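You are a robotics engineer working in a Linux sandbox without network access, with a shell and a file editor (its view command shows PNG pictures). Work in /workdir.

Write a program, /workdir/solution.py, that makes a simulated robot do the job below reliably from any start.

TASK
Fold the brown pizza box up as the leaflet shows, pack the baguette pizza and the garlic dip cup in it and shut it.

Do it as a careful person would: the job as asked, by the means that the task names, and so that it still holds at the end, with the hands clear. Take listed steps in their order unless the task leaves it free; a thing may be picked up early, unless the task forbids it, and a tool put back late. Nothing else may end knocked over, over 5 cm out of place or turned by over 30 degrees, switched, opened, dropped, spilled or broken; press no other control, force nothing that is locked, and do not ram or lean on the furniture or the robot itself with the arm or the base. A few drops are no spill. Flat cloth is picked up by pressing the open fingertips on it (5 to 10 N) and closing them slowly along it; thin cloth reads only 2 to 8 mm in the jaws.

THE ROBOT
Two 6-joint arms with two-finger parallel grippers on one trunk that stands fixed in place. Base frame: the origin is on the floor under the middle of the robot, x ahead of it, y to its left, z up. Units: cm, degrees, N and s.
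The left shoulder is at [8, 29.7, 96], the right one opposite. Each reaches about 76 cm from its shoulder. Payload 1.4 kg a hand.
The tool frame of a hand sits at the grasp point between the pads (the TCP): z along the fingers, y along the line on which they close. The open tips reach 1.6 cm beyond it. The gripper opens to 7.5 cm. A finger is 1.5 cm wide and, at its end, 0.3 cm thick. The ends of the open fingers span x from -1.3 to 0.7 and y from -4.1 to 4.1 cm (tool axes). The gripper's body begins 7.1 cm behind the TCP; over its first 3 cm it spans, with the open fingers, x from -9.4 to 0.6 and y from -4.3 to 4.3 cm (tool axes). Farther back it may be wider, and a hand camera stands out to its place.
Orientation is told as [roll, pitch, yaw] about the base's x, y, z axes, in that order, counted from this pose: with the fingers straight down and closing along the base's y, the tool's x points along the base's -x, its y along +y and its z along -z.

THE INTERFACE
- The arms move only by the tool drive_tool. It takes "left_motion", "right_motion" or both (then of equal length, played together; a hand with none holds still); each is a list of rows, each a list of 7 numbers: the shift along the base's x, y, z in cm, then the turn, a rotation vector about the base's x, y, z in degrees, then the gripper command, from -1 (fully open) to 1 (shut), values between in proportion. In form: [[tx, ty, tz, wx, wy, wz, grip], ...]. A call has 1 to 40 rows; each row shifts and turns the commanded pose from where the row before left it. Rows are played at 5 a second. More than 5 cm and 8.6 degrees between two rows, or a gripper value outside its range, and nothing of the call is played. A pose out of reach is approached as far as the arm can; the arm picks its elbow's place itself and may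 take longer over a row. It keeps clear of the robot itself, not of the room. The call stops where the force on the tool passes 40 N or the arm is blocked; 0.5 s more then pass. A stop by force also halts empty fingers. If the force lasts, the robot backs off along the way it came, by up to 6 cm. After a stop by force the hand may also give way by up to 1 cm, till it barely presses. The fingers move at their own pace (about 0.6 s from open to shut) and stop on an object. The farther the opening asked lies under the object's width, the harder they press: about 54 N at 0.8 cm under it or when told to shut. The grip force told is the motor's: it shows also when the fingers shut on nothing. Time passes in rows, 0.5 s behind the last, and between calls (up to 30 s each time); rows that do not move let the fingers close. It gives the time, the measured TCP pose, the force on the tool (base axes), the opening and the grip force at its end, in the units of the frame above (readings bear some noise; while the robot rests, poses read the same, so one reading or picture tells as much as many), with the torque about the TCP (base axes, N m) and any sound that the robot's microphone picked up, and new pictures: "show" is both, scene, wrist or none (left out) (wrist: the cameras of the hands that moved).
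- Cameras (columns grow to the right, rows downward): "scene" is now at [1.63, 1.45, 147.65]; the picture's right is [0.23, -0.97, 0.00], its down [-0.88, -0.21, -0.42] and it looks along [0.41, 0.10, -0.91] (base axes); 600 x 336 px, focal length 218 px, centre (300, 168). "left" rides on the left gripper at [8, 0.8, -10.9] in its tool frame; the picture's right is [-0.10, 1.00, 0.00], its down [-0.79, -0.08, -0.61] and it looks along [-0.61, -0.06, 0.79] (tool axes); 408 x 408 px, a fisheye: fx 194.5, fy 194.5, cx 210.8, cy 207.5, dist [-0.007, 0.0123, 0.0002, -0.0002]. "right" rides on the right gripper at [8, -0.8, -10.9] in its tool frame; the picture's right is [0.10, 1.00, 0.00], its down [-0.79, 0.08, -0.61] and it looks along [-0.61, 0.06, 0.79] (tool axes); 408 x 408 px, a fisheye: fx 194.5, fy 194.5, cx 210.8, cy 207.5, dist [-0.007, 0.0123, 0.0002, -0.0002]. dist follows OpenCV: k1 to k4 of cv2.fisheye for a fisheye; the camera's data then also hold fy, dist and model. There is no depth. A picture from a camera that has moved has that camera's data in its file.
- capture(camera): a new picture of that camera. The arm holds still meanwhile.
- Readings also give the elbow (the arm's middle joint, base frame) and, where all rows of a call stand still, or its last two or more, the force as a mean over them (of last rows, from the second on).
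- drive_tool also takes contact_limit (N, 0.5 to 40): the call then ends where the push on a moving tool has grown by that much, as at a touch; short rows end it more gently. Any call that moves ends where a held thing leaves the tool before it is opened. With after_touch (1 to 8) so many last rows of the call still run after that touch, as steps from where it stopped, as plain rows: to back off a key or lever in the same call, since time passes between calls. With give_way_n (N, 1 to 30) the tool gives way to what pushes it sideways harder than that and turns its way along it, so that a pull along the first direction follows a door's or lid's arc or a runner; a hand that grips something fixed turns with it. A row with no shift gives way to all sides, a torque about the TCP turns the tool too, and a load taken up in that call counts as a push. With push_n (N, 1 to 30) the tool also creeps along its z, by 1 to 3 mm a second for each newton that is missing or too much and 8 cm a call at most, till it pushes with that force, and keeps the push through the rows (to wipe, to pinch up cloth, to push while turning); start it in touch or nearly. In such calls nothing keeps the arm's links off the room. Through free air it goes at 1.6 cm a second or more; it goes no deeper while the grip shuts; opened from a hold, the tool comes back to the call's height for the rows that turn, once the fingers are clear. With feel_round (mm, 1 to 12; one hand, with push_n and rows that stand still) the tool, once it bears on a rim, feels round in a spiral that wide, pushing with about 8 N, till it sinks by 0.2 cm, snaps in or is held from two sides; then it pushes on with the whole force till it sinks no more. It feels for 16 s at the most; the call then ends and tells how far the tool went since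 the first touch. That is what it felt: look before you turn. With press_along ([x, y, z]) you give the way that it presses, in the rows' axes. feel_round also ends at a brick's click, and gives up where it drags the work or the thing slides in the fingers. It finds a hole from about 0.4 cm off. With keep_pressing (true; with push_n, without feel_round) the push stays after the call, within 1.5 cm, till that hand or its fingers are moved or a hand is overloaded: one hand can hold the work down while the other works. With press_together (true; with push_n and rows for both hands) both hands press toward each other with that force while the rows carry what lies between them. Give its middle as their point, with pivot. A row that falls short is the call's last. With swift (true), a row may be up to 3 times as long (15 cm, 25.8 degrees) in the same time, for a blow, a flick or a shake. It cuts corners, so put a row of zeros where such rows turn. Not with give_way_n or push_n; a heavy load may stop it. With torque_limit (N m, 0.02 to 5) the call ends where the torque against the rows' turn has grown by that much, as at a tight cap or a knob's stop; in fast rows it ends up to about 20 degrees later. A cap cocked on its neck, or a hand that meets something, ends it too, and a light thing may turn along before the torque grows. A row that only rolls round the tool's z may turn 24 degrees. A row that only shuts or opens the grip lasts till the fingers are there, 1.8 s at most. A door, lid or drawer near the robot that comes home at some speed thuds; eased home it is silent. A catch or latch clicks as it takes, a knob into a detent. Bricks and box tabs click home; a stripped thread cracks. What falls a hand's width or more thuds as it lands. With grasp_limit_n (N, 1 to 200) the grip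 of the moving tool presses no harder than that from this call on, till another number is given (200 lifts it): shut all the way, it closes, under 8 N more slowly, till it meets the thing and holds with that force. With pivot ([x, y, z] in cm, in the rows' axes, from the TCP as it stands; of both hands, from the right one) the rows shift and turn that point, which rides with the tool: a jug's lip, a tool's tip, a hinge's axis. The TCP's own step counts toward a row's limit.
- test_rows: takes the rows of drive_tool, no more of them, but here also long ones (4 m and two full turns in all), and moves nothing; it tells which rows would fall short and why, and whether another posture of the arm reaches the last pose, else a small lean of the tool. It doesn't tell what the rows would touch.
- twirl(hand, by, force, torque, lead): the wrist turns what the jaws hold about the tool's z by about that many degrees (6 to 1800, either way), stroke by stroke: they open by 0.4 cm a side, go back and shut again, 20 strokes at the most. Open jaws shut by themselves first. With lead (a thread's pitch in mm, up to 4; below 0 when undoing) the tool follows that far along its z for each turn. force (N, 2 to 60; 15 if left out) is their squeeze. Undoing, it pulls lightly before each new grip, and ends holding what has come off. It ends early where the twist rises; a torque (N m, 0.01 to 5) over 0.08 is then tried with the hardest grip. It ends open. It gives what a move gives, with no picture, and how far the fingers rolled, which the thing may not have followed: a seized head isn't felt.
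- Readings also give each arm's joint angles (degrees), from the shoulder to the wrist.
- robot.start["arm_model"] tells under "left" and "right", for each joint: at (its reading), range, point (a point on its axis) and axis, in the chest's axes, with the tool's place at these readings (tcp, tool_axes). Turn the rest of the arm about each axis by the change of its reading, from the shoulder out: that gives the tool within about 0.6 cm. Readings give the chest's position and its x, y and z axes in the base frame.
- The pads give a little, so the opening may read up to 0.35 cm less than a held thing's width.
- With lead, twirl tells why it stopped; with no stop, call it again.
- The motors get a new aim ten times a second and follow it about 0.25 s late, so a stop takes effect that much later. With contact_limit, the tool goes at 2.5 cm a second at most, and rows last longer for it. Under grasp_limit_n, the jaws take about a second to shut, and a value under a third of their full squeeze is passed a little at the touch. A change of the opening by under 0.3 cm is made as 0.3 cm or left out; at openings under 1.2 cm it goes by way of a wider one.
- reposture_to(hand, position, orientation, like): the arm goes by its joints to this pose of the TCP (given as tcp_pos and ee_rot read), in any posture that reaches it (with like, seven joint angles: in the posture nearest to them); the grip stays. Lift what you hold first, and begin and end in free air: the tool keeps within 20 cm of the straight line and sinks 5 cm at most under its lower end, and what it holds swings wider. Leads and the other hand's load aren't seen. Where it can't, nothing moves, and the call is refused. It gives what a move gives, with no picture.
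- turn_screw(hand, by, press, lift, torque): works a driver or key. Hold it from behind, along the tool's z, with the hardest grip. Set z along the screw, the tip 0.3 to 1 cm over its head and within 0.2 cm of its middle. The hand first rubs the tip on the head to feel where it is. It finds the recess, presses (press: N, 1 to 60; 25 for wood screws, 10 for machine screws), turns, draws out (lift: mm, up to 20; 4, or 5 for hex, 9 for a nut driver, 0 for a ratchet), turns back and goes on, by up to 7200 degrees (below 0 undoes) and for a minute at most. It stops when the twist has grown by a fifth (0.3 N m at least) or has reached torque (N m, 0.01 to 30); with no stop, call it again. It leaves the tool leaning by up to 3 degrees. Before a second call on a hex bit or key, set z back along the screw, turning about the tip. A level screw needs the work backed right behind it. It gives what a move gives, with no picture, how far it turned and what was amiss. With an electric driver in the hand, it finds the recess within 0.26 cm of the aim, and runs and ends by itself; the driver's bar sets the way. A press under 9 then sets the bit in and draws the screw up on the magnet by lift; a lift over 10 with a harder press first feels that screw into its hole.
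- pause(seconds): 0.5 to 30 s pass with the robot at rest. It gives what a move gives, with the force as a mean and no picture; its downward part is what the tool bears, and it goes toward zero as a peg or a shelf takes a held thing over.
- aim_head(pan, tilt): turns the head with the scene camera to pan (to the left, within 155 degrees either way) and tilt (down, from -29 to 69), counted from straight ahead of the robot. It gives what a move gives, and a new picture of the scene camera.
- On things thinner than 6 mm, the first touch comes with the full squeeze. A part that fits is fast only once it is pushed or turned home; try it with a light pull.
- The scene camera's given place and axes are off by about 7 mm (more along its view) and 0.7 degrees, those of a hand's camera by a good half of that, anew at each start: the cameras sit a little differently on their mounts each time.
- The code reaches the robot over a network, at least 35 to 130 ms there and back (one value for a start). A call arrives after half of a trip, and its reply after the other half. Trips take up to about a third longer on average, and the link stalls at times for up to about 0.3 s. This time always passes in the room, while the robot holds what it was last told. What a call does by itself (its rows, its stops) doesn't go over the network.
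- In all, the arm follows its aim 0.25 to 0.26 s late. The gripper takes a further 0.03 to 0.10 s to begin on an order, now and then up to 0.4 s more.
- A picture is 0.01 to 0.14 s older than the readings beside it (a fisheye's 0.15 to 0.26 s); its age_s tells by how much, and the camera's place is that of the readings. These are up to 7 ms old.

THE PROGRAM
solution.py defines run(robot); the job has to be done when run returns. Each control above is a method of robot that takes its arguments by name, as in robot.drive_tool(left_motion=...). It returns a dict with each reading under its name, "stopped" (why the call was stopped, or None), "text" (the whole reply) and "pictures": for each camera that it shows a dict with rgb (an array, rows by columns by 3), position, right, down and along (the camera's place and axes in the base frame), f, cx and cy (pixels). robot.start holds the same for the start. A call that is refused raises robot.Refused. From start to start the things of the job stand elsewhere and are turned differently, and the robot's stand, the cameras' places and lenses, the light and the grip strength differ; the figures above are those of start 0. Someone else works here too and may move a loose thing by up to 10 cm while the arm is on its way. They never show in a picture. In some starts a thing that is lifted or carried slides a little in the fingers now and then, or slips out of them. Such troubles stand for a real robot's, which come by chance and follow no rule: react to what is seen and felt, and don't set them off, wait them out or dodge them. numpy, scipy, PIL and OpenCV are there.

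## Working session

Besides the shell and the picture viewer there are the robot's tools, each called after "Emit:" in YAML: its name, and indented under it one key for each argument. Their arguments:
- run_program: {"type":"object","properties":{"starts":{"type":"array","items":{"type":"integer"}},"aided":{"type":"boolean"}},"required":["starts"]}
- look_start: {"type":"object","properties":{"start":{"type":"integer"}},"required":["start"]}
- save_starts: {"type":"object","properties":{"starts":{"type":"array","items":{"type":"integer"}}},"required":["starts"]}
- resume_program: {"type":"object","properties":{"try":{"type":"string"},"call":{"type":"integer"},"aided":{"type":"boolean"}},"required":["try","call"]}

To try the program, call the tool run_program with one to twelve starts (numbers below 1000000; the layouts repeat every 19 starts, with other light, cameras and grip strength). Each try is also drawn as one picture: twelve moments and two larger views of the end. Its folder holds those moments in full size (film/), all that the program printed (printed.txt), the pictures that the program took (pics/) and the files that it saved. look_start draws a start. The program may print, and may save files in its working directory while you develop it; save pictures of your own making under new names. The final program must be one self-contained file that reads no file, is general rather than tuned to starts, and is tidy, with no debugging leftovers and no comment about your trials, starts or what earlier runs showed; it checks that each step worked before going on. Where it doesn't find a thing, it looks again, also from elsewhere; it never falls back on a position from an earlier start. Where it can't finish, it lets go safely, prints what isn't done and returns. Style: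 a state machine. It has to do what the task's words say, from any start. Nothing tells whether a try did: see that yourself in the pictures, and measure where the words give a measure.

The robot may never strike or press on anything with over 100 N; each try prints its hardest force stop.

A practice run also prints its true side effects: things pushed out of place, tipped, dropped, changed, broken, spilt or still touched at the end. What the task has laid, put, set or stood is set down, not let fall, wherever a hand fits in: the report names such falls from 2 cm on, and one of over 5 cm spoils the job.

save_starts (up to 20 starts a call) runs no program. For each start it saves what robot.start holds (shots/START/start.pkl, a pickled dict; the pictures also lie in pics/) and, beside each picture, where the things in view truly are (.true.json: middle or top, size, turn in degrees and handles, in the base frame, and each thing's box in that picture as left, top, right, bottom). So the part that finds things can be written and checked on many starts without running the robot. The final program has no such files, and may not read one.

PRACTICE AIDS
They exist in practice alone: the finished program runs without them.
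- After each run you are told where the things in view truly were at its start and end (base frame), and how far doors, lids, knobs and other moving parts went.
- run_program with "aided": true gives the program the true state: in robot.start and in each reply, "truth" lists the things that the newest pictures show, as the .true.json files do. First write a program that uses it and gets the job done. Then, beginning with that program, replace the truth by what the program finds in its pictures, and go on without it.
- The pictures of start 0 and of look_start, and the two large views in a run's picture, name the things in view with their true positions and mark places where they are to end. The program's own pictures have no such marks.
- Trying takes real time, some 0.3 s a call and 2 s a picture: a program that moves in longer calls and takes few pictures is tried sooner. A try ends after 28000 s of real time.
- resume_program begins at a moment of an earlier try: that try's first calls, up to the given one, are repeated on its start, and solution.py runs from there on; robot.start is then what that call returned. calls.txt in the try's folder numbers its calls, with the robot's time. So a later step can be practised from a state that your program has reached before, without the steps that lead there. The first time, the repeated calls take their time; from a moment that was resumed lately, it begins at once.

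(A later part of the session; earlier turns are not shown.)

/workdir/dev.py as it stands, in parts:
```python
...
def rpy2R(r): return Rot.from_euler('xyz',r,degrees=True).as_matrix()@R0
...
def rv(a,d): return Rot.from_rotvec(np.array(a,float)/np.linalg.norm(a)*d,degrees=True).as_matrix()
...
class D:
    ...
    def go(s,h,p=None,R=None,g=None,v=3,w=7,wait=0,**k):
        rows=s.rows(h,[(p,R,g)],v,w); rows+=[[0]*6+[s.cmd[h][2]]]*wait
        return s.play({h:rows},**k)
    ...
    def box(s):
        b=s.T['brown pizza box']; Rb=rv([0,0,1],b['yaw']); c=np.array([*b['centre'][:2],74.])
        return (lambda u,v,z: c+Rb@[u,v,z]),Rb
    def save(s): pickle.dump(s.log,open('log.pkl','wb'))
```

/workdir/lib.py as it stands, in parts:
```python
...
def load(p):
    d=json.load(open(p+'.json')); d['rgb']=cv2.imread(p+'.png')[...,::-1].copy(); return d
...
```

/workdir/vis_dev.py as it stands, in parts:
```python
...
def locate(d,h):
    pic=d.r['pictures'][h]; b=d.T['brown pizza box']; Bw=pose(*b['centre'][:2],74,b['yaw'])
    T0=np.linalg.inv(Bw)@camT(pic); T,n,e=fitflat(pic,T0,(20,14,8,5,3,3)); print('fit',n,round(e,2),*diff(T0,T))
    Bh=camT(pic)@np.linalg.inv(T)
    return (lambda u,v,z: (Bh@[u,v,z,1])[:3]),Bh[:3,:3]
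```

```bash
cd /workdir && cat kin.py plan_dev.py vis_dev.py e4.py mk.sh sheet.py crop.py lib.py
```

```text
SHOULDER = {'left': np.array([6., 30., 96.]), 'right': np.array([6., -30., 96.])}
UPPER, FORE, FORE_BEND, WRIST, HAND_LEN, HAND_OFF = 26.4, 25.22, 13.76, 7.4, 16.62, 4.41
UP = np.array([0., 0., 1.])

def solve_arm(hand, p, R):
    """Joint places and the least margin to a joint's limit (degrees; below 0: out of reach)."""
    W = p - R @ [HAND_OFF, 0, HAND_LEN]
    az = np.arctan2(*(W - SHOULDER[hand])[[1, 0]])
    e = np.array([np.cos(az), np.sin(az), 0]); n = np.array([-e[1], e[0], 0])
    side = R[:, 2] @ n
    d = R[:, 2] - side * n; d /= np.linalg.norm(d) + 1e-9
    k = np.cross(d, n)
    S = SHOULDER[hand] + 2 * e
    J = W - WRIST * d
    r, h = (J - S) @ e, J[2] - S[2]
    L = np.hypot(r, h)
    bend = np.arccos(np.clip((L * L - UPPER ** 2 - FORE ** 2) / (2 * UPPER * FORE), -1, 1))
    q2 = np.arctan2(r, h) - np.arctan2(FORE * np.sin(bend), UPPER + FORE * np.cos(bend))
    q4 = np.degrees(bend) + FORE_BEND
    q5 = 180 - np.degrees(np.arctan2(d @ e, -d[2]) + q2) - q4
    q6 = np.degrees(np.arcsin(np.clip(side, -1, 1)))
    q7 = np.degrees(np.arctan2(R[:, 1] @ k, -R[:, 0] @ k))
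    margin = min(6 * (UPPER + FORE - L), 88 - abs(q5), 88 - abs(q6), 118 - abs(q7), 175 - q4)
    E = S + UPPER * (np.sin(q2) * e + np.cos(q2) * UP)
    a = q2 + np.radians(q4) - np.pi / 2
    K = E + 6 * (np.sin(a) * e + np.cos(a) * UP)
    return dict(S=S, E=E, K=K, J=J, W=W, n=n, k=k, margin=margin, q=np.array([np.degrees(az), np.degrees(q2), q4, q5, q6, q7]), L=L)

def hand_balls(width):
    b = [(x, y, -7.8, 1.3) for x in (-8.2, -5.7, -3.1, -.5) for y in (-3.2, -1.1, 1.1, 3.2)]
    b += [(-4.4, 0, z, 3.2) for z in (-10.5, -13, -15.5)]
    b += [(x, 0, -12, .9) for x in (0, 1.5, 3, 4.5, 6)] + [(8.6, 0, -11.8, 2.2)]
    for s in (-1, 1):
        b += [(x, s * (width / 2 + y), z, r) for x, y, z, r in
              ((-.7, 1.1, -5.8, 1.4), (-3, 1.1, -5.8, 1.4), (-5.3, 1.1, -5.8, 1.4), (-7.8, 1.1, -6.2, 1.5), (-.4, .8, -3.4, 1), (-2.2, .8, -3.4, 1), (-4, .7, -3.6, .9),
               (-.2, .5, -1.6, .7), (-1.4, .5, -1.6, .7), (-2.5, .5, -1.9, .6), (0, .3, -.2, .5), (-1.2, .3, -.2, .5))]
    return np.array(b)

def arm_balls(hand, p, R, width):
    a = solve_arm(hand, p, R)
    hb = hand_balls(width)
    out = [np.c_[p + hb[:, :3] @ R.T, hb[:, 3]]]
    t = np.linspace(0, 1, 6)[:, None]
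    out.append(np.c_[a['S'] + t * (a['E'] - a['S']), 4.5 + 1.5 * t])
    out.append(np.c_[a['K'] + t * (a['J'] - a['K']), 5.2 - 1.4 * t])
    out.append([[*(a['J'] + 1.5 * a['n']), 4], [*(a['J'] - 1.5 * a['n']), 4], [*(a['W'] + 3.5 * a['k']), 3.8], [*(a['W'] + 8 * a['k']), 4.2], [*a['W'], 3.6]])
    return np.vstack(out), a['margin']

def gap(A, B):
    return (np.linalg.norm(A[:, None, :3] - B[None, :, :3], axis=-1) - A[:, None, 3] - B[None, :, 3]).min()
def best_hold(hand, pts, others, width=0, yaws=range(-180,180,15), leans=(0,10,20,30,40)):
    best=None
    for P in pts:
      for yaw in yaws:
        for lean in leans:
            for dirn in (range(0,360,30) if lean else [0]):
                a=np.radians(dirn); R=rv([-np.sin(a),np.cos(a),0],lean)@rpy2R([0,0,yaw]) if lean else rpy2R([0,0,yaw])
                if width and abs(R[2,1])>.02: continue
                p=P-R@[0,0,1.6]
                if solve_arm(hand,p,R)['margin']<10: continue
                b,m=arm_balls(hand,p,R,width)
                if (b[:,2]-b[:,3])[b[:,3]>1.2].min()<76.5: continue
                g=min(gap(b,o) for o in others)
                sc=min(g,5)-lean*.03
                if best is None or sc>best[0]: best=(sc,g,p,R,yaw,lean,dirn)
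    print('hold',f2(best[:2]),f2(best[2]),best[4:])
    return best[2],best[3]
from scipy.optimize import least_squares
from scipy.ndimage import map_coordinates
def camT(d):
    T=np.eye(4); M=np.array([d['right'],d['down'],d['along']]).T
    U,_,V=np.linalg.svd(M); T[:3,:3]=U@V; T[:3,3]=d['position']; return T
def proj(d,T,P):
    Q=(np.asarray(P,float)-T[:3,3])@T[:3,:3]
    if 'dist' in d:
        r=np.hypot(Q[...,0],Q[...,1])+1e-9; th=np.arctan2(r,Q[...,2]); k=d['dist']; t2=th*th
        s=th*(1+t2*(k[0]+t2*(k[1]+t2*(k[2]+t2*k[3]))))/r
    else: s=1/np.maximum(Q[...,2],1e-3)
    return np.stack([d['cx']+d['f']*Q[...,0]*s,d['cy']+d.get('fy',d['f'])*Q[...,1]*s],-1)
def pose(x,y,z,yaw):
    T=np.eye(4);T[:3,:3]=Rot.from_euler('z',yaw,degrees=True).as_matrix();T[:3,3]=x,y,z;return T
def samples():
    P=[];N=[]
    polys=[np.array(p[3],np.float32) for p in PANELS.values()]
    for poly in polys:
        for a,b in zip(poly,np.roll(poly,-1,0)):
            L=np.linalg.norm(b-a)
            if L<1: continue
            t=(b-a)/L;n=np.array([t[1],-t[0]])
            for s in np.arange(.4,L-.3,.5):
                q=a+t*s
                if all(cv2.pointPolygonTest(o,tuple(map(float,q+n*k)),False)<0 for o in polys for k in(.1,.5,.9)): P.append([*q,.3]);N.append([*n,0])
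    return np.array(P),np.array(N)
SP,SN=samples()
def warm(d):
    f=cv2.GaussianBlur(d['rgb'].astype(np.float32),(0,0),.6)+6
    return np.log(f[...,0]/f[...,2]),f.mean(-1)
def moved(T,x):
    M=np.eye(4);M[:3,:3]=Rot.from_rotvec(x[:3]).as_matrix();M[:3,3]=x[3:];return T@M
def fitflat(d,T,reach=(12,8,5,3,3)):
    c,l=warm(d); white=np.percentile(l,80)
    for rr in reach:
        P=SP.copy(); facing=((T[:3,3]-P)*SN).sum(1)>0; P[facing,2]=.15
        q=proj(d,T,P); tq=proj(d,T,P+.1*np.cross([0,0,1],SN))-q; n=np.c_[tq[:,1],-tq[:,0]]; n/=np.linalg.norm(n,axis=1)[:,None]
        n*=np.sign(((proj(d,T,P+.1*SN)-q)*n).sum(1))[:,None]
        s=np.arange(-rr-3,rr+3.01,.25); X=q[:,None]+n[:,None]*s[:,None]
        C=map_coordinates(c,[X[...,1],X[...,0]],order=1,cval=np.nan);L=map_coordinates(l,[X[...,1],X[...,0]],order=1,cval=0)
        g=(C[:,8:-16]-C[:,16:-8])+.5*(C[:,:-24]-C[:,24:]); g[~np.isfinite(g)]=0
        g[(L[:,:-24]<.4*white)|(L[:,24:]<.4*white)]=0
        k=g.argmax(1); gm=g.max(1); w=np.clip(g-.7*gm[:,None],0,None)*(abs(np.arange(g.shape[1])-k[:,None])<8); off=(w*s[12:-12]).sum(1)/(w.sum(1)+1e-9)
        ok=(gm>.3)&(k>0)&(k<g.shape[1]-1)
        tgt=q+n*off[:,None]
        r=least_squares(lambda x:((proj(d,moved(T,x),P[ok])-tgt[ok])*n[ok]).sum(1),np.zeros(6),loss='cauchy',f_scale=rr/5,x_scale=[.01]*3+[.3]*3)
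        T=moved(T,r.x)
    return T,ok.sum(),np.median(abs(r.fun))
def diff(T0,T):
    return np.round(T[:3,3]-T0[:3,3],2),np.round(Rot.from_matrix(T[:3,:3]@T0[:3,:3].T).as_rotvec(degrees=True),1)

def handT(r,h):
    H=np.eye(4);H[:3,:3]=rpy2R(r[h+'_ee_rot']);H[:3,3]=r[h+'_tcp_pos'];return H
def locate(d,h):
    pic=d.r['pictures'][h]; b=d.T['brown pizza box']; Bw=pose(*b['centre'][:2],74,b['yaw'])
    T0=np.linalg.inv(Bw)@camT(pic); T,n,e=fitflat(pic,T0,(20,14,8,5,3,3)); print('fit',n,round(e,2),*diff(T0,T))
    Bh=camT(pic)@np.linalg.inv(T)
    return (lambda u,v,z: (Bh@[u,v,z,1])[:3]),Bh[:3,:3]
def G(w): return float(np.clip(1-2*w/7.5,-1,1))
def run(robot):
    d=D(robot); B,Rb=d.box(); h='left'
    d.go('right',[25,-30,95],rpy2R([0,0,0]),-1)
    def P(u,z,t,w,V=0,s=-1):
        # inner finger's tip at (s*u, V, z), tool leaning inward by t
        R=Rb@rv([0,1,0],-s*t)@rpy2R([0,0,-90]); k=np.sign((Rb.T@R)[0,1])
        return B(s*u,V,z)-R@[0,-s*k*w/2,1.6],R,G(w)
    d.go(h,*P(6.3,3,0,7.5),wait=3,show='wrist')
    B,Rb=locate(d,h)
    d.go(h,*P(6.3,3,0,7.5),wait=3,show='wrist')
    B,Rb=locate(d,h)
    d.go(h,*P(6.3,-1.3,-3,7.5),v=.5,wait=1,show='wrist')
    B_,_=locate(d,h)
    for u,t,w in ((6.5,-2,7.1),(6.8,0,6.7),(7,2,6.3),(7.2,6,6.0),(7.3,12,5.7),(7.4,20,5.3),(7.6,25,4.5),(8,20,3.2),(8.4,10,1.8),(8.7,0,1.2)):
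        d.go(h,*P(u,-1.5,t,w),v=.5,w=3,wait=1,show='wrist',tag=f'{t} {w}')
    for t in (0,20,35,50):
        d.go(h,*P(8.7,0.3,t,1.2),v=1,w=5,wait=1,show='wrist',tag=f'fold {t}')
        d.go(h,*P(7,0.8,0,6),v=1,w=5,wait=2,show='wrist',tag=f'free')
        d.go(h,*P(8.7,0.3,0,1.2),v=1,w=5)
    d.go(h,*P(7,6,0,6),v=1,w=5,wait=2)
    robot.pause(seconds=10); d.n+=1
    d.go(h,None,wait=1,show='wrist')
    d.save()
#!/bin/bash
cat dev.py kin.py plan_dev.py model.py vis_dev.py $1 > solution.py
import sys,glob,cv2,numpy as np,os
# sheet.py run cols scale pattern...   (run: number or 'last')
run=sorted(glob.glob('runs/*'))[-1] if sys.argv[1]=='last' else glob.glob(f'runs/{int(sys.argv[1]):03d}_*')[0]
cols=int(sys.argv[2]); s=float(sys.argv[3]); fs=[]
for p in sys.argv[4:]:
    if ':' in p:
        cam,a,b,*st=p.split(':'); g=[f for f in sorted(glob.glob(f'{run}/pics/*{cam}.png')) if int(a)<=int(os.path.basename(f).split('_')[0])<=int(b)]
        fs+=g[::int(st[0]) if st else 1]
    else: fs+=sorted(glob.glob(f'{run}/{p}'))
ims=[]
for f in fs:
    im=cv2.imread(f)
    if im.shape[:2]==(408,408): im=cv2.rotate(im,cv2.ROTATE_180)[70:]
    g=np.percentile(im,95); im=np.clip(im*(215/max(g,1)),0,255).astype(np.uint8)
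    im=cv2.resize(im,None,fx=s,fy=s,interpolation=cv2.INTER_CUBIC); cv2.putText(im,os.path.basename(f)[:-4],(4,16),0,.55,(0,255,255),2); ims.append(im)
H=max(i.shape[0] for i in ims);W=max(i.shape[1] for i in ims)
ims=[np.pad(i,((0,H-i.shape[0]),(0,W-i.shape[1]),(0,0))) for i in ims]
while len(ims)%cols: ims.append(ims[0]*0)
cv2.imwrite('view/a.png',np.vstack([np.hstack(ims[i:i+cols]) for i in range(0,len(ims),cols)])); print(run,len(fs))
import sys,glob,cv2,numpy as np,os
# crop.py cam first last cols scale [x0 y0 x1 y1]  (last run; picture turned 180)
run=sorted(glob.glob('runs/*'))[-1]; cam=sys.argv[1]; a,b,cols=map(int,sys.argv[2:5]); s=float(sys.argv[5]); c=list(map(int,sys.argv[6:10])) or [100,160,310,290]
ims=[]
for f in sorted(glob.glob(f'{run}/pics/*{cam}.png'))[a:b]:
    im=cv2.imread(f)
    if cam!='scene': im=cv2.rotate(im,cv2.ROTATE_180)
    im=im[c[1]:c[3],c[0]:c[2]]; im=np.clip(im*(225/np.percentile(im,98)),0,255).astype(np.uint8)
    im=cv2.resize(im,None,fx=s,fy=s,interpolation=cv2.INTER_CUBIC); cv2.putText(im,os.path.basename(f)[:3],(4,16),0,.55,(0,255,255),2); ims.append(im)
while len(ims)%cols: ims.append(ims[0]*0)
cv2.imwrite('view/a.png',np.vstack([np.hstack(ims[i:i+cols]) for i in range(0,len(ims),cols)]))
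import numpy as np, cv2, time, json, pickle
from scipy.spatial.transform import Rotation as Rot
R0=np.diag([-1.,1,-1])
def rpy2R(r): return Rot.from_euler('xyz',r,degrees=True).as_matrix()@R0
def R2rpy(R): return Rot.from_matrix(R@R0.T).as_euler('xyz',degrees=True)
def load(p):
    d=json.load(open(p+'.json')); d['rgb']=cv2.imread(p+'.png')[...,::-1].copy(); return d
def camT(d):
    T=np.eye(4); M=np.array([d['right'],d['down'],d['along']]).T
    U,_,V=np.linalg.svd(M); T[:3,:3]=U@V; T[:3,3]=d['position']; return T
def proj(d,T,P):
    Q=(np.asarray(P,float)-T[:3,3])@T[:3,:3]
    if 'dist' in d:
        r=np.hypot(Q[...,0],Q[...,1])+1e-9; th=np.arctan2(r,Q[...,2]); k=d['dist']; t2=th*th
        s=th*(1+t2*(k[0]+t2*(k[1]+t2*(k[2]+t2*k[3]))))/r
    else: s=1/np.maximum(Q[...,2],1e-3)
    return np.stack([d['cx']+d['f']*Q[...,0]*s,d['cy']+d.get('fy',d['f'])*Q[...,1]*s],-1)
def pose(x,y,z,yaw):
    T=np.eye(4);T[:3,:3]=Rot.from_euler('z',yaw,degrees=True).as_matrix();T[:3,3]=x,y,z;return T
def rect(d,T,ur,vr,s,z=0.):
    u=np.arange(ur[1],ur[0],-1/s);v=np.arange(vr[1],vr[0],-1/s)
    V,U=np.meshgrid(v,u);P=np.stack([U,V,U*0+z],-1)
    q=proj(d,T,P).astype(np.float32)
    return cv2.remap(d['rgb'],q[...,0],q[...,1],cv2.INTER_CUBIC)
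```

View /workdir/start0/pics/000_scene.png

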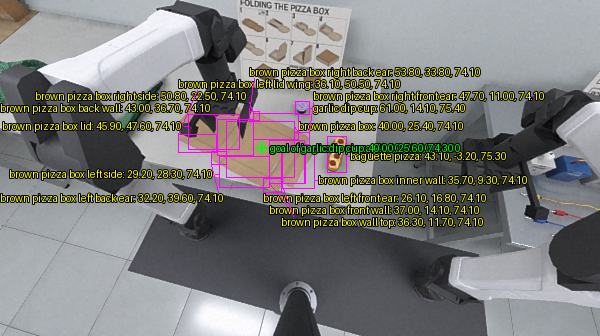

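```bash
cd /workdir && ls runs runs/009_start9 runs/009_start9/film && cat runs/009_start9/printed.txt | cut -c1-260 && python3 -c "
import json
t=json.load(open('shots/9/pics/000_scene.true.json'))
t=t['things'] if isinstance(t,dict) else t
for a in t: print(a)
"
```

```text
runs:
002_start0
003_start9
004_start9
005_start9
006_start9
007_start9
008_start9
009_start9

runs/009_start9:
calls.txt
film
film.png
log.pkl
pics
printed.txt
solution.py

runs/009_start9/film:
00_0s.png
01_6s.png
02_11s.png
03_11s.png
04_17s.png
05_22s.png
06_27s.png
07_34s.png
08_41s.png
09_41s.png
10_55s.png
11_56s.png
#1  r p 24.79 -29.93 94.96 e -0.21 0.07 -0.04 a -0.4 -0.1 0.1 F 0.9 0.0 -0.3 w 7.50
#2  l p 33.63 12.25 78.77 e 0.17 0.12 0.17 a 0.1 -0.0 0.2 F -0.8 0.4 0.5 w 7.50 |  box 43.5 11.6 74.1 -3.0 t0
fit 102 0.15 [0.85 0.47 0.69] [3.9 2.8 1.9]
#3  l p 32.86 11.25 78.42 e 0.06 0.29 -0.03 a 0.5 0.3 0.1 F 0.8 -0.7 -0.6 w 7.50 |  box 43.5 11.6 74.1 -3.0 t0
fit 98 0.15 [0.74 0.71 0.52] [4.  2.8 1.9]
#4  l p 33.05 10.57 75.91 e 0.06 0.15 1.74 a 0.4 0.4 0.0 F -1.2 0.4 12.1 w 7.50 |  box 43.5 11.6 74.2 -3.0 t0
fit 90 0.21 [0.79 0.71 0.69] [3.9 2.9 1.8]
#5 -2 7.1 l p 33.07 10.60 75.88 e 0.05 0.19 1.83 a 0.7 -0.5 0.3 F -3.1 0.3 11.1 w 7.08 |  box 43.4 11.6 74.1 -3.0 t0
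#6 0 6.7 l p 33.18 10.55 75.90 e 0.21 0.13 1.73 a 1.4 -1.1 0.3 F -3.6 0.3 12.1 w 6.80 | left side 2 box 43.5 11.6 74.1 -3.0 t0
#7 2 6.3 l p 33.19 10.52 75.96 e 0.17 0.09 1.68 a 1.2 -1.4 0.3 F -2.8 -0.3 11.1 w 6.34 | left side 4 box 43.7 11.5 74.1 -3.0 t0
#8 6 6.0 l p 33.35 10.54 76.14 e 0.26 0.11 1.66 a 0.9 -1.3 0.3 F -2.6 0.1 8.0 w 6.03 | left side 1 box 43.7 11.5 74.1 -3.0 t0
#9 12 5.7 l p 33.69 10.60 76.26 e 0.35 0.17 1.52 a 0.9 -1.3 0.3 F -0.6 0.2 7.2 w 5.70 | left side 1 box 43.7 11.5 74.1 -3.0 t0
#10 20 5.3 l p 33.98 10.67 76.38 e 0.24 0.26 1.37 a 1.0 -0.7 0.1 F -0.6 -0.1 5.5 w 5.28 | left side 1 box 43.6 11.5 74.1 -3.0 t0
#11 25 4.5 l p 34.24 10.63 76.30 e 0.12 0.25 1.27 a 1.0 -0.7 0.1 F 0.5 -0.3 5.4 w 4.47 | left side 1 box 43.6 11.5 74.1 -3.0 t0
#12 20 3.2 l p 34.34 10.45 76.05 e 0.20 0.10 1.37 a 0.4 -0.2 0.1 F 0.9 -1.0 5.8 w 3.17 | left side 1 box 43.5 11.5 74.1 -3.0 t0
#13 10 1.8 l p 34.38 10.29 75.91 e 0.28 -0.05 1.55 a 0.3 -0.1 0.1 F -0.7 0.2 8.2 w 1.74 | left side 1 box 43.4 11.5 74.1 -3.0 t0
#14 0 1.2 l p 34.21 10.19 76.04 e 0.39 -0.16 1.83 a 0.2 -1.0 0.2 F 0.8 -1.9 11.2 w 1.25 |  box 43.3 11.5 74.1 -3.0 t0
#15 fold 0 l p 34.21 10.26 76.19 e 0.47 -0.22 0.19 a 0.1 -1.0 0.3 F 1.9 -1.6 0.5 w 1.23 |  box 43.3 11.5 74.1 -3.0 t0
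#16 free l p 33.14 10.69 76.27 e 0.12 0.11 -0.20 a 0.5 0.1 0.0 F 0.8 -0.4 -0.7 w 6.03 |  box 43.1 11.5 74.2 -3.0 t0
#17  l p 33.83 10.53 76.20 e 0.09 0.05 0.20 a 0.3 -0.4 -0.2 F -0.2 0.1 -0.4 w 1.23
#18 fold 20 l p 34.34 10.43 76.25 e 0.03 -0.01 0.11 a -0.1 -0.4 0.1 F -0.6 1.1 0.1 w 1.23 |  box 43.1 11.5 74.2 -3.0 t0
#19 free l p 32.84 10.76 76.36 e -0.18 0.18 -0.11 a 0.4 0.5 -0.1 F 1.3 -0.7 -1.0 w 5.98 |  box 43.3 11.6 74.2 -3.0 t0
#20  l p 33.65 10.51 76.21 e -0.09 0.03 0.21 a -0.2 0.0 -0.1 F -1.4 1.9 0.8 w 1.19
#21 fold 35 l p 34.85 10.41 76.34 e 0.09 0.01 0.23 a -0.2 -0.5 -0.0 F -0.1 1.1 0.2 w 1.19 |  box 43.3 11.6 74.2 -3.0 t0
#22 free l p 33.05 10.75 76.32 e 0.03 0.17 -0.15 a 0.1 0.4 0.2 F 0.9 -0.7 -0.7 w 6.03 |  box 43.5 11.7 74.1 -3.0 t0
#23  l p 33.90 10.52 76.18 e 0.16 0.04 0.18 a -0.3 -0.4 -0.2 F -0.3 0.6 -0.1 w 1.17
#24 fold 50 l p 36.80 9.42 75.49 e 1.62 -0.93 -0.47 a -3.6 -14.0 1.1 F -4.9 2.8 2.1 w 1.14 | left hand out of reach, approached as far as the arm can: row 9 (row 9: joint 4 at its end (1 is at the shoulder); short by 0.3 cm and 3.0 degrees) |  box 44.2 11.3 74
#25 free l p 32.60 10.85 76.47 e -0.42 0.27 0.00 a -0.5 -7.6 0.6 F 0.3 -0.8 2.1 w 5.94 |  box 44.3 12.0 74.2 -2.0 t0
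#26  l p 32.92 10.92 76.23 e -0.82 0.44 0.23 a -0.6 -7.4 0.4 F -2.0 0.1 2.3 w 1.17
#27  l p 32.43 11.48 81.31 e -0.36 0.53 -0.34 a -0.5 -7.8 0.4 F -0.2 -0.0 -1.2 w 5.96
#29  l p 32.45 11.45 81.34 e -0.34 0.50 -0.31 a -0.5 -7.8 0.4 F -0.1 0.2 -0.5 w 5.96 |  box 46.4 12.2 74.2 0.0 t0
{'name': 'brown pizza box', 'centre': [43.5, 11.6, 74.1], 'size': [18.1, 19.1, 0.3], 'yaw': -3.0, 'tilt': 0, 'foot_top_z': [74.0, 74.3], 'box': [272, 135, 328, 183]}
{'name': 'baguette pizza', 'centre': [38.4, -13.2, 75.3], 'size': [15.0, 5.2, 2.6], 'yaw': -17.0, 'tilt': 0, 'foot_top_z': [74.0, 76.6], 'box': [349, 164, 372, 198]}
{'name': 'brown pizza box inside', 'top': [43.5, 11.7, 74.3], 'size': [15.4, 15.4], 'yaw': -3.0}
{'name': 'garlic dip cup', 'centre': [60.5, -10.7, 75.4], 'size': [5.4, 5.4, 2.9], 'yaw': 27.0, 'tilt': 0, 'foot_top_z': [74.0, 76.9]}
{'name': 'brown pizza box left front ear', 'centre': [31.8, 0.2, 74.1], 'handles': [[32.6, -1.9, 74.1]], 'moves': 'turns', 'axis': [-1.0, 0.05, 0.0], 'pivot': [31.8, 2.9, 74.1], 'now': -0.0, 'shut_open': [90.0, 0.0], 'box': [314, 183, 331, 195]}
{'name': 'brown pizza box inner wall', 'centre': [42.8, -5.1, 74.1], 'handles': [[42.7, -6.4, 74.1]], 'moves': 'turns', 'axis': [-1.0, 0.05, 0.0], 'pivot': [42.9, -3.0, 74.1], 'now': 0.0, 'shut_open': [90.0, 0.0], 'box': [330, 149, 349, 188]}
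{'name': 'brown pizza box wall top', 'centre': [42.9, -2.6, 74.1], 'moves': 'turns', 'axis': [-1.0, 0.05, 0.0], 'pivot': [42.9, -2.3, 74.1], 'now': 0.0, 'shut_open': [90.0, 0.0], 'box': [329, 148, 340, 185]}
{'name': 'brown pizza box left side', 'centre': [32.3, 12.1, 74.1], 'moves': 'turns', 'axis': [0.05, 1.0, 0.0], 'pivot': [34.5, 12.0, 74.1], 'now': 0.0, 'shut_open': [90.0, 0.0], 'box': [269, 170, 317, 192]}
{'name': 'brown pizza box front wall', 'centre': [43.0, -0.1, 74.1], 'moves': 'turns', 'axis': [-1.0, 0.05, 0.0], 'pivot': [43.1, 2.0, 74.1], 'now': -0.0, 'shut_open': [90.0, 0.0], 'box': [318, 145, 339, 186]}
{'name': 'brown pizza box left back ear', 'centre': [32.9, 23.7, 74.1], 'handles': [[33.9, 25.5, 74.1]], 'moves': 'turns', 'axis': [1.0, -0.05, 0.0], 'pivot': [32.7, 21.3, 74.1], 'now': 0.0, 'shut_open': [90.0, 0.0], 'box': [258, 167, 272, 179]}
{'name': 'brown pizza box back wall', 'centre': [44.1, 23.3, 74.1], 'moves': 'turns', 'axis': [1.0, -0.05, 0.0], 'pivot': [44.0, 21.1, 74.1], 'now': -0.0, 'shut_open': [90.0, 0.0], 'box': [261, 134, 286, 170]}
{'name': 'brown pizza box left lid wing', 'centre': [34.4, 35.2, 74.1], 'handles': [[33.4, 36.2, 74.1]], 'moves': 'turns', 'axis': [0.05, 1.0, 0.0], 'pivot': [36.0, 34.9, 74.1], 'now': 0.0, 'shut_open': [90.0, 0.0], 'box': [222, 155, 260, 171]}
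{'name': 'brown pizza box right front ear', 'centre': [54.2, -0.9, 74.1], 'handles': [[53.6, -2.9, 74.1]], 'moves': 'turns', 'axis': [-1.0, 0.05, 0.0], 'pivot': [54.4, 1.8, 74.1], 'now': -0.0, 'shut_open': [90.0, 0.0], 'box': [328, 138, 342, 148]}
{'name': 'brown pizza box lid', 'centre': [44.6, 34.5, 74.1], 'moves': 'turns', 'axis': [1.0, -0.05, 0.0], 'pivot': [44.2, 25.4, 74.1], 'now': 0.0, 'shut_open': [90.0, 0.0], 'box': [221, 123, 276, 166]}
{'name': 'brown pizza box right side', 'centre': [54.7, 11.0, 74.1], 'moves': 'turns', 'axis': [-0.05, -1.0, 0.0], 'pivot': [52.6, 11.1, 74.1], 'now': 0.0, 'shut_open': [90.0, 0.0], 'box': [288, 127, 330, 145]}
{'name': 'brown pizza box right back ear', 'centre': [55.3, 22.7, 74.1], 'handles': [[54.9, 24.5, 74.1]], 'moves': 'turns', 'axis': [1.0, -0.05, 0.0], 'pivot': [55.2, 20.3, 74.1], 'now': 0.0, 'shut_open': [90.0, 0.0]}
```

```bash
cd /workdir && cat > e5.py <<'EOF'
def G(w): return float(np.clip(1-2*w/7.5,-1,1))
def run(robot):
    d=D(robot); B,Rb=d.box(); h='left'
    d.go('right',[25,-30,95],rpy2R([0,0,0]),-1)
    def P(u,z,t,w,V=0,s=-1,g=None):
        R=Rb@rv([0,1,0],-s*t)@rpy2R([0,0,-90]); k=np.sign((Rb.T@R)[0,1])
        return B(s*u,V,z)-R@[0,-s*k*w/2,1.6],R,G(w) if g is None else g
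    d.go(h,*P(6.5,3,0,7.5),wait=3,show='wrist')
    B,Rb=locate(d,h)
    d.go(h,*P(6.5,2,-2.5,7.5),wait=3,show='wrist')
    B,Rb=locate(d,h)
    d.go(h,*P(6.5,-3.5,-2.5,7.5),v=.7,wait=1,show='wrist')
    B_,_=locate(d,h)
    d.go(h,*P(6.5,-3.5,-2.5,7.0,g=1),v=.7,wait=4,show='wrist',grasp_limit_n=10)
    for t in (0,3,6,10,15):
        w=d.r['left_gripper_width']
        d.go(h,*P(6.5,-3.5,t,w,g=1),v=.5,w=1.5,wait=1,show='wrist',tag=f'{t} {w}')
    for t in (0,15,25,35,42):
        d.go(h,*P(6.5,-1,t,2.9),v=1,w=5,wait=1,show='wrist',tag=f'fold {t}')
        d.go(h,*P(6.5,-1,0,7),v=1,w=5,wait=2,show='wrist',tag=f'free')
        d.go(h,*P(6.5,-1,0,2.9),v=1,w=5)
    d.go(h,*P(6.5,-1,0,7),v=1,w=5,wait=2)
    d.go(h,*P(6.5,6,0,7),v=1,w=5,wait=2,show='wrist')
    robot.pause(seconds=20); d.n+=1
    d.go(h,None,wait=1,show='wrist')
    d.save()
EOF
./mk.sh e5.py
```

```text
(no output)
```

Emit:
run_program:
  starts: [9]
  aided: true

```text
start 9: the program ran to its end; ended at 71 s after 29 calls; force stops 0; side effects: none; picture: runs/010_start9/film.png
truly, at the start (base frame, cm): brown pizza box middle [43.5, 11.6, 74.1], turned -3.0 degrees; baguette pizza middle [38.4, -13.2, 75.3], turned -17.0 degrees; brown pizza box inside top [43.5, 11.7, 74.3], turned -3.0 degrees; garlic dip cup middle [60.5, -10.7, 75.4], turned 27.0 degrees; brown pizza box left front ear middle [31.8, 0.2, 74.1], turned to -0.0 degrees (shut 90.0, open 0.0); brown pizza box inner wall middle [42.8, -5.1, 74.1], turned to 0.0 degrees (shut 90.0, open 0.0); brown pizza box wall top middle [42.9, -2.6, 74.1], turned to 0.0 degrees (shut 90.0, open 0.0); brown pizza box left side middle [32.3, 12.1, 74.1], turned to 0.0 degrees (shut 90.0, open 0.0); brown pizza box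 front wall middle [43.0, -0.1, 74.1], turned to -0.0 degrees (shut 90.0, open 0.0); brown pizza box left back ear middle [32.9, 23.7, 74.1], turned to 0.0 degrees (shut 90.0, open 0.0); brown pizza box back wall middle [44.1, 23.3, 74.1], turned to -0.0 degrees (shut 90.0, open 0.0); brown pizza box left lid wing middle [34.4, 35.2, 74.1], turned to 0.0 degrees (shut 90.0, open 0.0); brown pizza box right front ear middle [54.2, -0.9, 74.1], turned to -0.0 degrees (shut 90.0, open 0.0); brown pizza box lid middle [44.6, 34.5, 74.1], turned to 0.0 degrees (shut 90.0, open 0.0); brown pizza box right side middle [54.7, 11.0, 74.1], turned to 0.0 degrees (shut 90.0, open 0.0); brown pizza box right back ear middle [55.3, 22.7, 74.1], turned to 0.0 degrees (shut 90.0, open 0.0)
truly, at the end (base frame, cm): brown pizza box middle [46.5, 10.7, 74.2], turned 0.0 degrees; baguette pizza middle [38.4, -13.2, 75.3], turned -17.0 degrees; brown pizza box inside top [46.5, 10.9, 74.3], turned 0.0 degrees; garlic dip cup middle [60.5, -10.7, 75.4], turned 27.0 degrees; brown pizza box left side middle [35.3, 10.7, 74.2], turned to 0.2 degrees (shut 90.0, open 0.0); brown pizza box left back ear middle [35.4, 22.4, 74.2], turned to 0.1 degrees (shut 90.0, open 0.0); brown pizza box left front ear middle [35.3, -1.2, 74.2], turned to 0.0 degrees (shut 90.0, open 0.0); brown pizza box back wall middle [46.5, 22.5, 74.2], turned to -0.0 degrees (shut 90.0, open 0.0); brown pizza box front wall middle [46.5, -1.0, 74.2], turned to 0.0 degrees (shut 90.0, open 0.0); brown pizza box left lid wing middle [36.3, 34.0, 74.2], turned to 0.0 degrees (shut 90.0, open 0.0); brown pizza box wall top middle [46.5, -3.5, 74.2], turned to -0.0 degrees (shut 90.0, open 0.0); brown pizza box inner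 wall middle [46.5, -5.9, 74.2], turned to -0.0 degrees (shut 90.0, open 0.0); brown pizza box lid middle [46.5, 33.7, 74.1], turned to 0.0 degrees (shut 90.0, open 0.0); brown pizza box right side middle [57.8, 10.7, 74.2], turned to 0.0 degrees (shut 90.0, open 0.0); brown pizza box right back ear middle [57.7, 22.4, 74.2], turned to 0.1 degrees (shut 90.0, open 0.0); brown pizza box right front ear middle [57.7, -1.2, 74.2], turned to 0.1 degrees (shut 90.0, open 0.0)
truly, parts that move: brown pizza box left front ear turns from 90 (shut) to 0 (open) degrees: -0 at the start, -0 to 0.1 on the way, 0 at the end; brown pizza box inner wall turns from 90 (shut) to 0 (open) degrees: 0 at the start, 0 to 0 on the way, -0 at the end; brown pizza box wall top turns from 90 (shut) to 0 (open) degrees: 0 at the start, 0 to 0 on the way, -0 at the end; brown pizza box left side turns from 90 (shut) to 0 (open) degrees: 0 at the start, 0 to 12.1 on the way, 0.2 at the end; brown pizza box front wall turns from 90 (shut) to 0 (open) degrees: -0 at the start, -0 to -0 on the way, 0 at the end; brown pizza box left back ear turns from 90 (shut) to 0 (open) degrees: 0 at the start, 0 to 0.1 on the way, 0.1 at the end; brown pizza box back wall turns from 90 (shut) to 0 (open) degrees: -0 at the start, -0 to -0 on the way, -0 at the end; brown pizza box left lid wing turns from 90 (shut) to 0 (open) degrees: 0 at the start, 0 to 0 on the way, 0 at the end
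75.71 e -0.43 0.54 3.45 a 3.7 -0.5 0.4 F -7.9 0.9 23.7 w 6.47 | left side 3 box 43.4 11.6 74.1 -3.0 t0
#7 3 6.47 l p 33.06 10.84 75.81 e -0.43 0.57 3.38 a 3.8 -0.9 0.2 F -6.4 -0.2 20.9 w 6.45 | left side 7 box 43.4 11.6 74.1 -3.0 t0
#8 6 6.45 l p 33.22 10.85 75.94 e -0.37 0.58 3.34 a 3.6 -0.7 0.2 F -5.8 -1.0 19.9 w 6.42 | left side 12 box 43.4 11.6 74.1 -3.0 t0
#9 10 6.42 l p 34.51 10.72 75.88 e 0.78 0.45 3.07 a 2.2 -1.9 0.2 F -1.4 -0.4 15.4 w 3.50 |  box 43.2 11.5 74.1 -3.0 t0
#10 15 3.5 l p 35.93 10.58 75.46 e 0.59 0.45 2.70 a 1.8 -1.2 0.3 F -0.2 1.4 13.2 w 0.00 |  box 42.9 11.4 74.1 -3.0 t0
#11 fold 0 l p 34.24 10.67 76.02 e -0.83 0.38 1.18 a 1.6 1.5 0.4 F -1.5 -1.2 9.3 w 2.86 |  box 42.9 11.4 74.1 -3.0 t0
#12 free l p 33.15 10.60 76.03 e 0.12 0.14 1.29 a 1.2 -0.5 0.2 F -0.6 -0.7 7.6 w 7.00 |  box 43.8 11.5 74.1 -2.0 t0
#13  l p 34.43 10.56 76.02 e -0.64 0.27 1.18 a 1.3 0.9 0.3 F -5.0 1.3 7.2 w 5.37
#14 fold 15 l p 35.53 10.47 76.14 e 0.01 0.19 0.96 a 0.8 -0.3 0.3 F 1.4 -0.5 2.9 w 3.17 |  box 43.9 11.4 74.1 -2.0 t0
#15 free l p 33.37 10.34 76.02 e 0.34 -0.12 1.28 a 1.0 -0.6 0.4 F -1.0 -1.1 8.0 w 6.93 |  box 44.1 11.4 74.1 -2.0 t0
#16  l p 34.94 10.31 76.07 e -0.13 0.02 1.23 a 0.7 -0.0 0.2 F -0.8 -1.2 7.3 w 4.77
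#17 fold 25 l p 36.12 10.35 76.05 e 0.26 0.09 0.71 a 0.7 -0.6 -0.3 F 0.9 1.1 1.2 w 2.90 |  box 44.3 11.4 74.1 -2.0 t0
#18 free l p 33.55 10.19 75.98 e 0.52 -0.27 1.24 a 0.3 -1.5 0.5 F -0.2 -1.1 7.4 w 6.95 |  box 44.5 11.4 74.1 -2.0 t0
#19  l p 34.73 10.22 76.04 e -0.34 -0.07 1.20 a 0.8 0.1 0.1 F -4.0 0.8 7.3 w 5.06
#20 fold 35 l p 36.33 10.32 75.96 e 0.11 0.09 0.52 a 0.5 -0.8 -0.2 F -2.1 0.2 0.9 w 2.88 |  box 44.6 11.4 74.1 -2.0 t0
#21 free l p 33.34 10.13 76.02 e 0.31 -0.33 1.28 a 0.5 -0.8 0.3 F -0.4 -1.0 8.0 w 7.02 |  box 44.8 11.5 74.1 -2.0 t0
#22  l p 34.67 10.10 76.05 e -0.40 -0.19 1.21 a 0.7 -0.0 0.3 F -3.6 0.8 8.8 w 5.06
#23 fold 42 l p 38.97 8.87 75.98 e 2.48 -1.34 0.51 a -3.0 -10.3 1.1 F -4.0 2.8 4.7 w 2.86 |  box 46.6 10.5 74.1 0.0 t0
#24 free l p 34.95 8.82 76.45 e 1.92 -1.64 1.71 a -3.2 -7.0 -0.3 F 2.5 -1.5 8.1 w 6.93 |  box 46.6 10.7 74.2 0.0 t0
#25  l p 35.02 9.18 76.08 e -0.05 -1.11 1.24 a -2.0 -3.4 -0.0 F 0.5 -2.7 5.2 w 5.41
#26  l p 35.33 8.90 76.55 e 2.30 -1.56 1.81 a -3.3 -7.9 -0.3 F 3.6 -1.4 6.9 w 6.97
#27  l p 32.58 11.36 81.41 e -0.15 0.40 -0.30 a 0.4 -2.7 -0.2 F 0.7 -0.6 -0.8 w 7.02 |  box 46.5 10.7 74.2 0.0 t0
#29  l p 32.58 11.33 81.47 e -0.15 0.37 -0.24 a 0.3 -2.7 -0.1 F 0.1 -0.1 -0.2 w 7.02 |  box 46.5 10.7 74.2 0.0 t0
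```

```bash
cd /workdir && head -12 runs/010_start9/printed.txt | cut -c1-200; python3 crop.py left 3 11 4 2.2 110 150 310 290; cat runs/010_start9/calls.txt | head -14
```

```text
#1  r p 24.73 -29.94 94.97 e -0.27 0.06 -0.03 a -0.4 -0.1 -0.0 F -0.3 0.3 -1.2 w 7.50
#2  l p 33.41 12.19 78.78 e 0.15 0.05 0.18 a 0.1 -0.0 0.2 F 0.2 -0.4 0.2 w 7.50 |  box 43.5 11.6 74.1 -3.0 t0
fit 101 0.19 [0.85 0.5  0.68] [4.  2.8 1.9]
#3  l p 32.59 11.01 77.33 e 0.00 0.16 0.03 a 0.3 -0.1 -0.0 F 0.8 -0.8 -0.3 w 7.50 |  box 43.5 11.6 74.1 -3.0 t0
fit 98 0.19 [0.75 0.77 0.47] [3.9 2.8 1.9]
#4  l p 32.70 10.81 75.66 e -0.13 0.51 3.59 a 2.1 0.1 0.4 F -3.1 0.3 26.1 w 7.50 |  box 43.5 11.6 74.1 -3.0 t0
fit 90 0.21 [0.84 0.8  0.93] [4.  2.8 1.6]
#5  l p 32.83 10.79 75.68 e -0.25 0.51 3.59 a 2.9 -0.2 0.4 F -4.6 0.4 24.3 w 6.51 |  box 43.4 11.6 74.1 -3.0 t0
#6 0 6.51 l p 32.96 10.80 75.71 e -0.43 0.54 3.45 a 3.7 -0.5 0.4 F -7.9 0.9 23.7 w 6.47 | left side 3 box 43.4 11.6 74.1 -3.0 t0
#7 3 6.47 l p 33.06 10.84 75.81 e -0.43 0.57 3.38 a 3.8 -0.9 0.2 F -6.4 -0.2 20.9 w 6.45 | left side 7 box 43.4 11.6 74.1 -3.0 t0
#8 6 6.45 l p 33.22 10.85 75.94 e -0.37 0.58 3.34 a 3.6 -0.7 0.2 F -5.8 -1.0 19.9 w 6.42 | left side 12 box 43.4 11.6 74.1 -3.0 t0
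#9 10 6.42 l p 34.51 10.72 75.88 e 0.78 0.45 3.07 a 2.2 -1.9 0.2 F -1.4 -0.4 15.4 w 3.50 |  box 43.2 11.5 74.1 -3.0 t0
1 2.0 s drive_tool
2 5.9 s drive_tool
3 7.3 s drive_tool
4 9.8 s drive_tool
5 11.4 s drive_tool
6 13.1 s drive_tool
7 14.2 s drive_tool
8 15.4 s drive_tool
9 17.6 s drive_tool
10 19.4 s drive_tool
11 20.8 s drive_tool
12 22.4 s drive_tool
13 23.5 s drive_tool
14 24.9 s drive_tool
```

View /workdir/view/a.png

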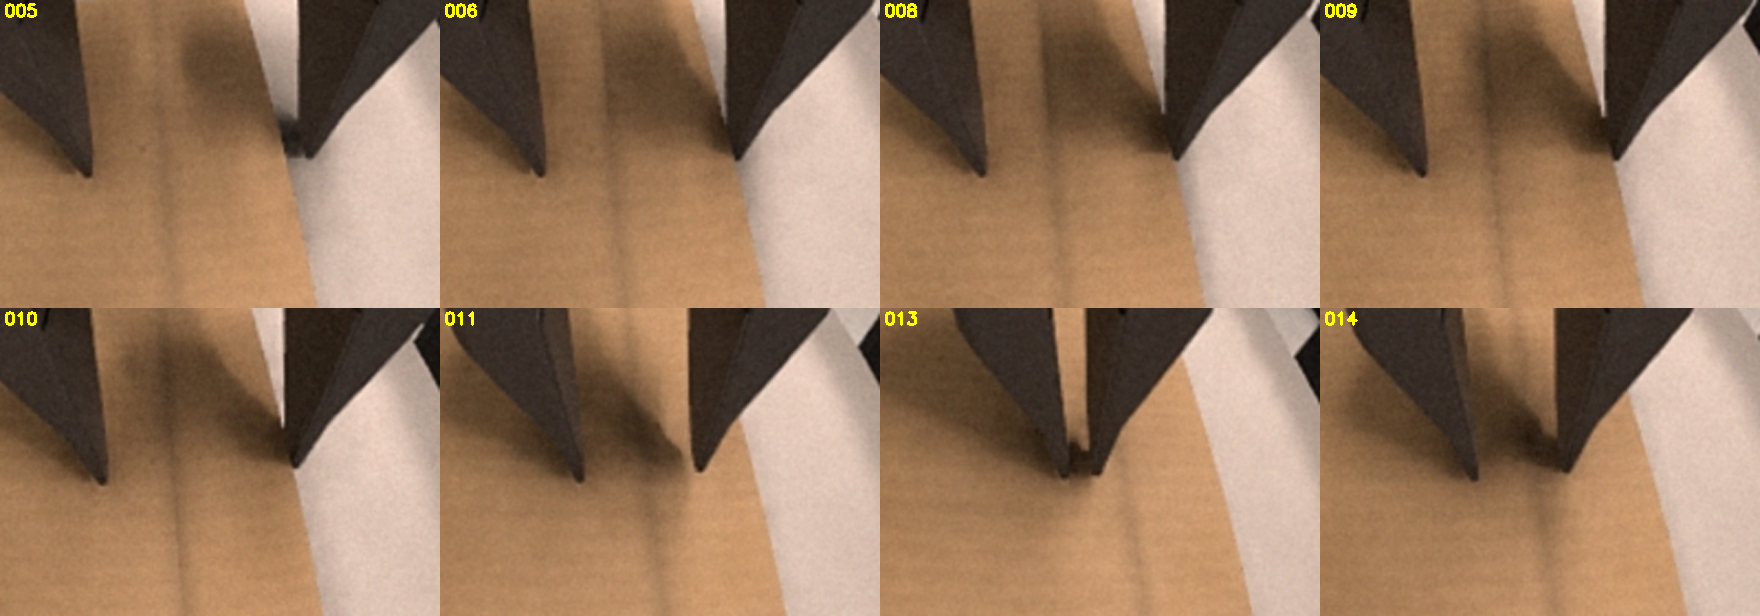

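View /workdir/runs/010_start9/film.png

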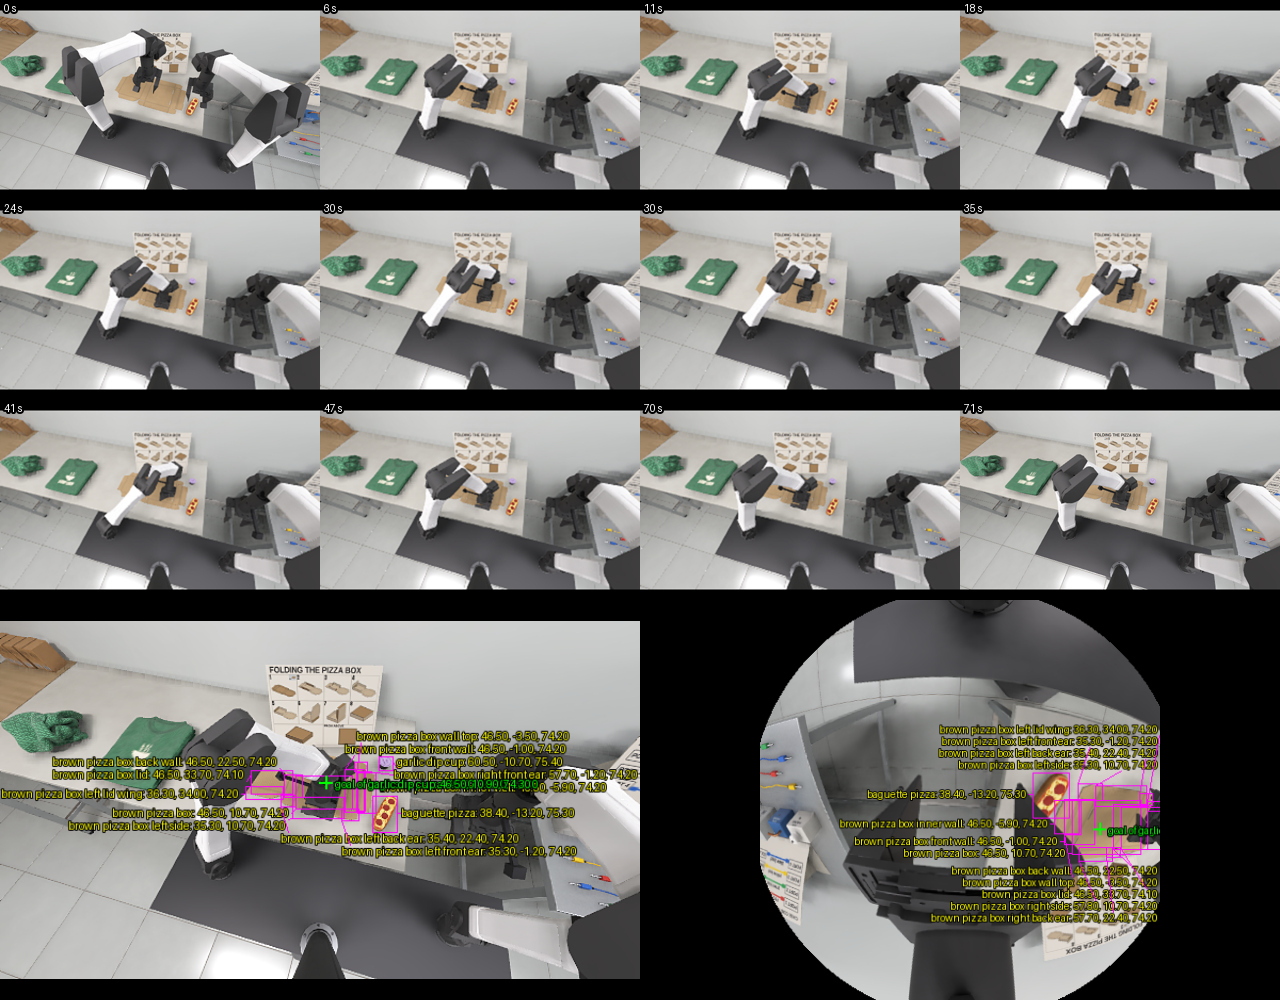

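```bash
cd /workdir && python3 -c "
import pickle,numpy as np
L=pickle.load(open('runs/010_start9/log.pkl','rb'))
for r in L[2:11]: print(r['n'],r['left_force'],r['left_ft_torque'],r['left_grasp_force'],r['left_gripper_width'],r['left_joint angles'])
print(L[5]['text'])
"; python3 -c "import mujoco" ; pip list 2>/dev/null | head -40; nproc
```

```text
3 [0.3, 0.2, 0.1] [-0.01, -0.01, 0.05] 0.0 7.5 [41.9, 28.2, 0.0, 120.3, 25.0, 90.4, -52.9]
4 [-3.1, 0.3, 26.1] [-0.06, 0.67, 0.05] 0.1 7.5 [42.6, 32.4, 0.0, 118.8, 23.7, 91.7, -52.0]
5 [-4.6, 0.5, 23.1] [-0.01, 0.39, 0.01] 6.4 6.51 [42.9, 32.9, 0.0, 118.1, 24.3, 92.5, -51.8]
6 [-7.9, 0.9, 23.7] [-0.08, -0.62, -0.13] 11.2 6.47 [42.3, 34.4, 0.0, 115.1, 28.0, 91.7, -52.3]
7 [-6.4, -0.2, 20.9] [-0.03, -0.58, -0.12] 10.1 6.45 [41.5, 35.7, 0.0, 112.4, 31.6, 90.2, -53.2]
8 [-5.8, -1.0, 19.9] [-0.06, -0.65, -0.19] 7.8 6.42 [40.4, 37.3, 0.0, 109.0, 35.9, 88.2, -54.5]
9 [-1.4, -0.4, 15.4] [0.01, -0.21, 0.02] 0.0 3.5 [38.2, 40.1, 0.0, 103.7, 39.8, 85.8, -56.8]
10 [-0.2, 1.4, 13.2] [0.01, 0.04, 0.02] 0.0 0.0 [35.6, 46.5, 0.0, 93.6, 48.5, 82.6, -59.8]
11 [-1.5, -1.2, 9.3] [0.0, -0.02, 0.03] 0.1 2.86 [39.8, 35.4, 0.0, 111.7, 30.5, 88.8, -54.6]
t: 13.1
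left_tcp_pos: [32.96, 10.8, 75.71]
left_ee_rot: [3.0, -0.1, -94.6]
left_force: [-7.9, 0.9, 23.7]
left_ft_torque: [-0.08, -0.62, -0.13]
left_gripper_width: 6.47
left_grasp_force: 11.2
left_joint angles: [42.3, 34.4, 0.0, 115.1, 28.0, 91.7, -52.3]
left_elbow: [18.48, 18.58, 117.81]
right_tcp_pos: [24.72, -29.93, 94.97]
right_ee_rot: [-0.4, 0.0, 0.0]
right_force: [0.1, 0.5, -0.2]
right_ft_torque: [0.01, 0.0, -0.05]
right_gripper_width: 7.5
right_grasp_force: 0.1
right_joint angles: [0.4, -8.6, 0.0, 119.4, 69.1, 90.4, 0.4]
right_elbow: [4.12, -29.99, 122.11]
left joints allow a turn about the tool's z of: [60.0, -180.0]
chest position: [-0.03, -0.01, 96.0]
chest axes: [[1.0, 0.0, 0.0004], [0.0, 1.0, 0.0001], [-0.0004, -0.0001, 1.0]]
head pan, tilt: [14.7, 62.7]
2
```

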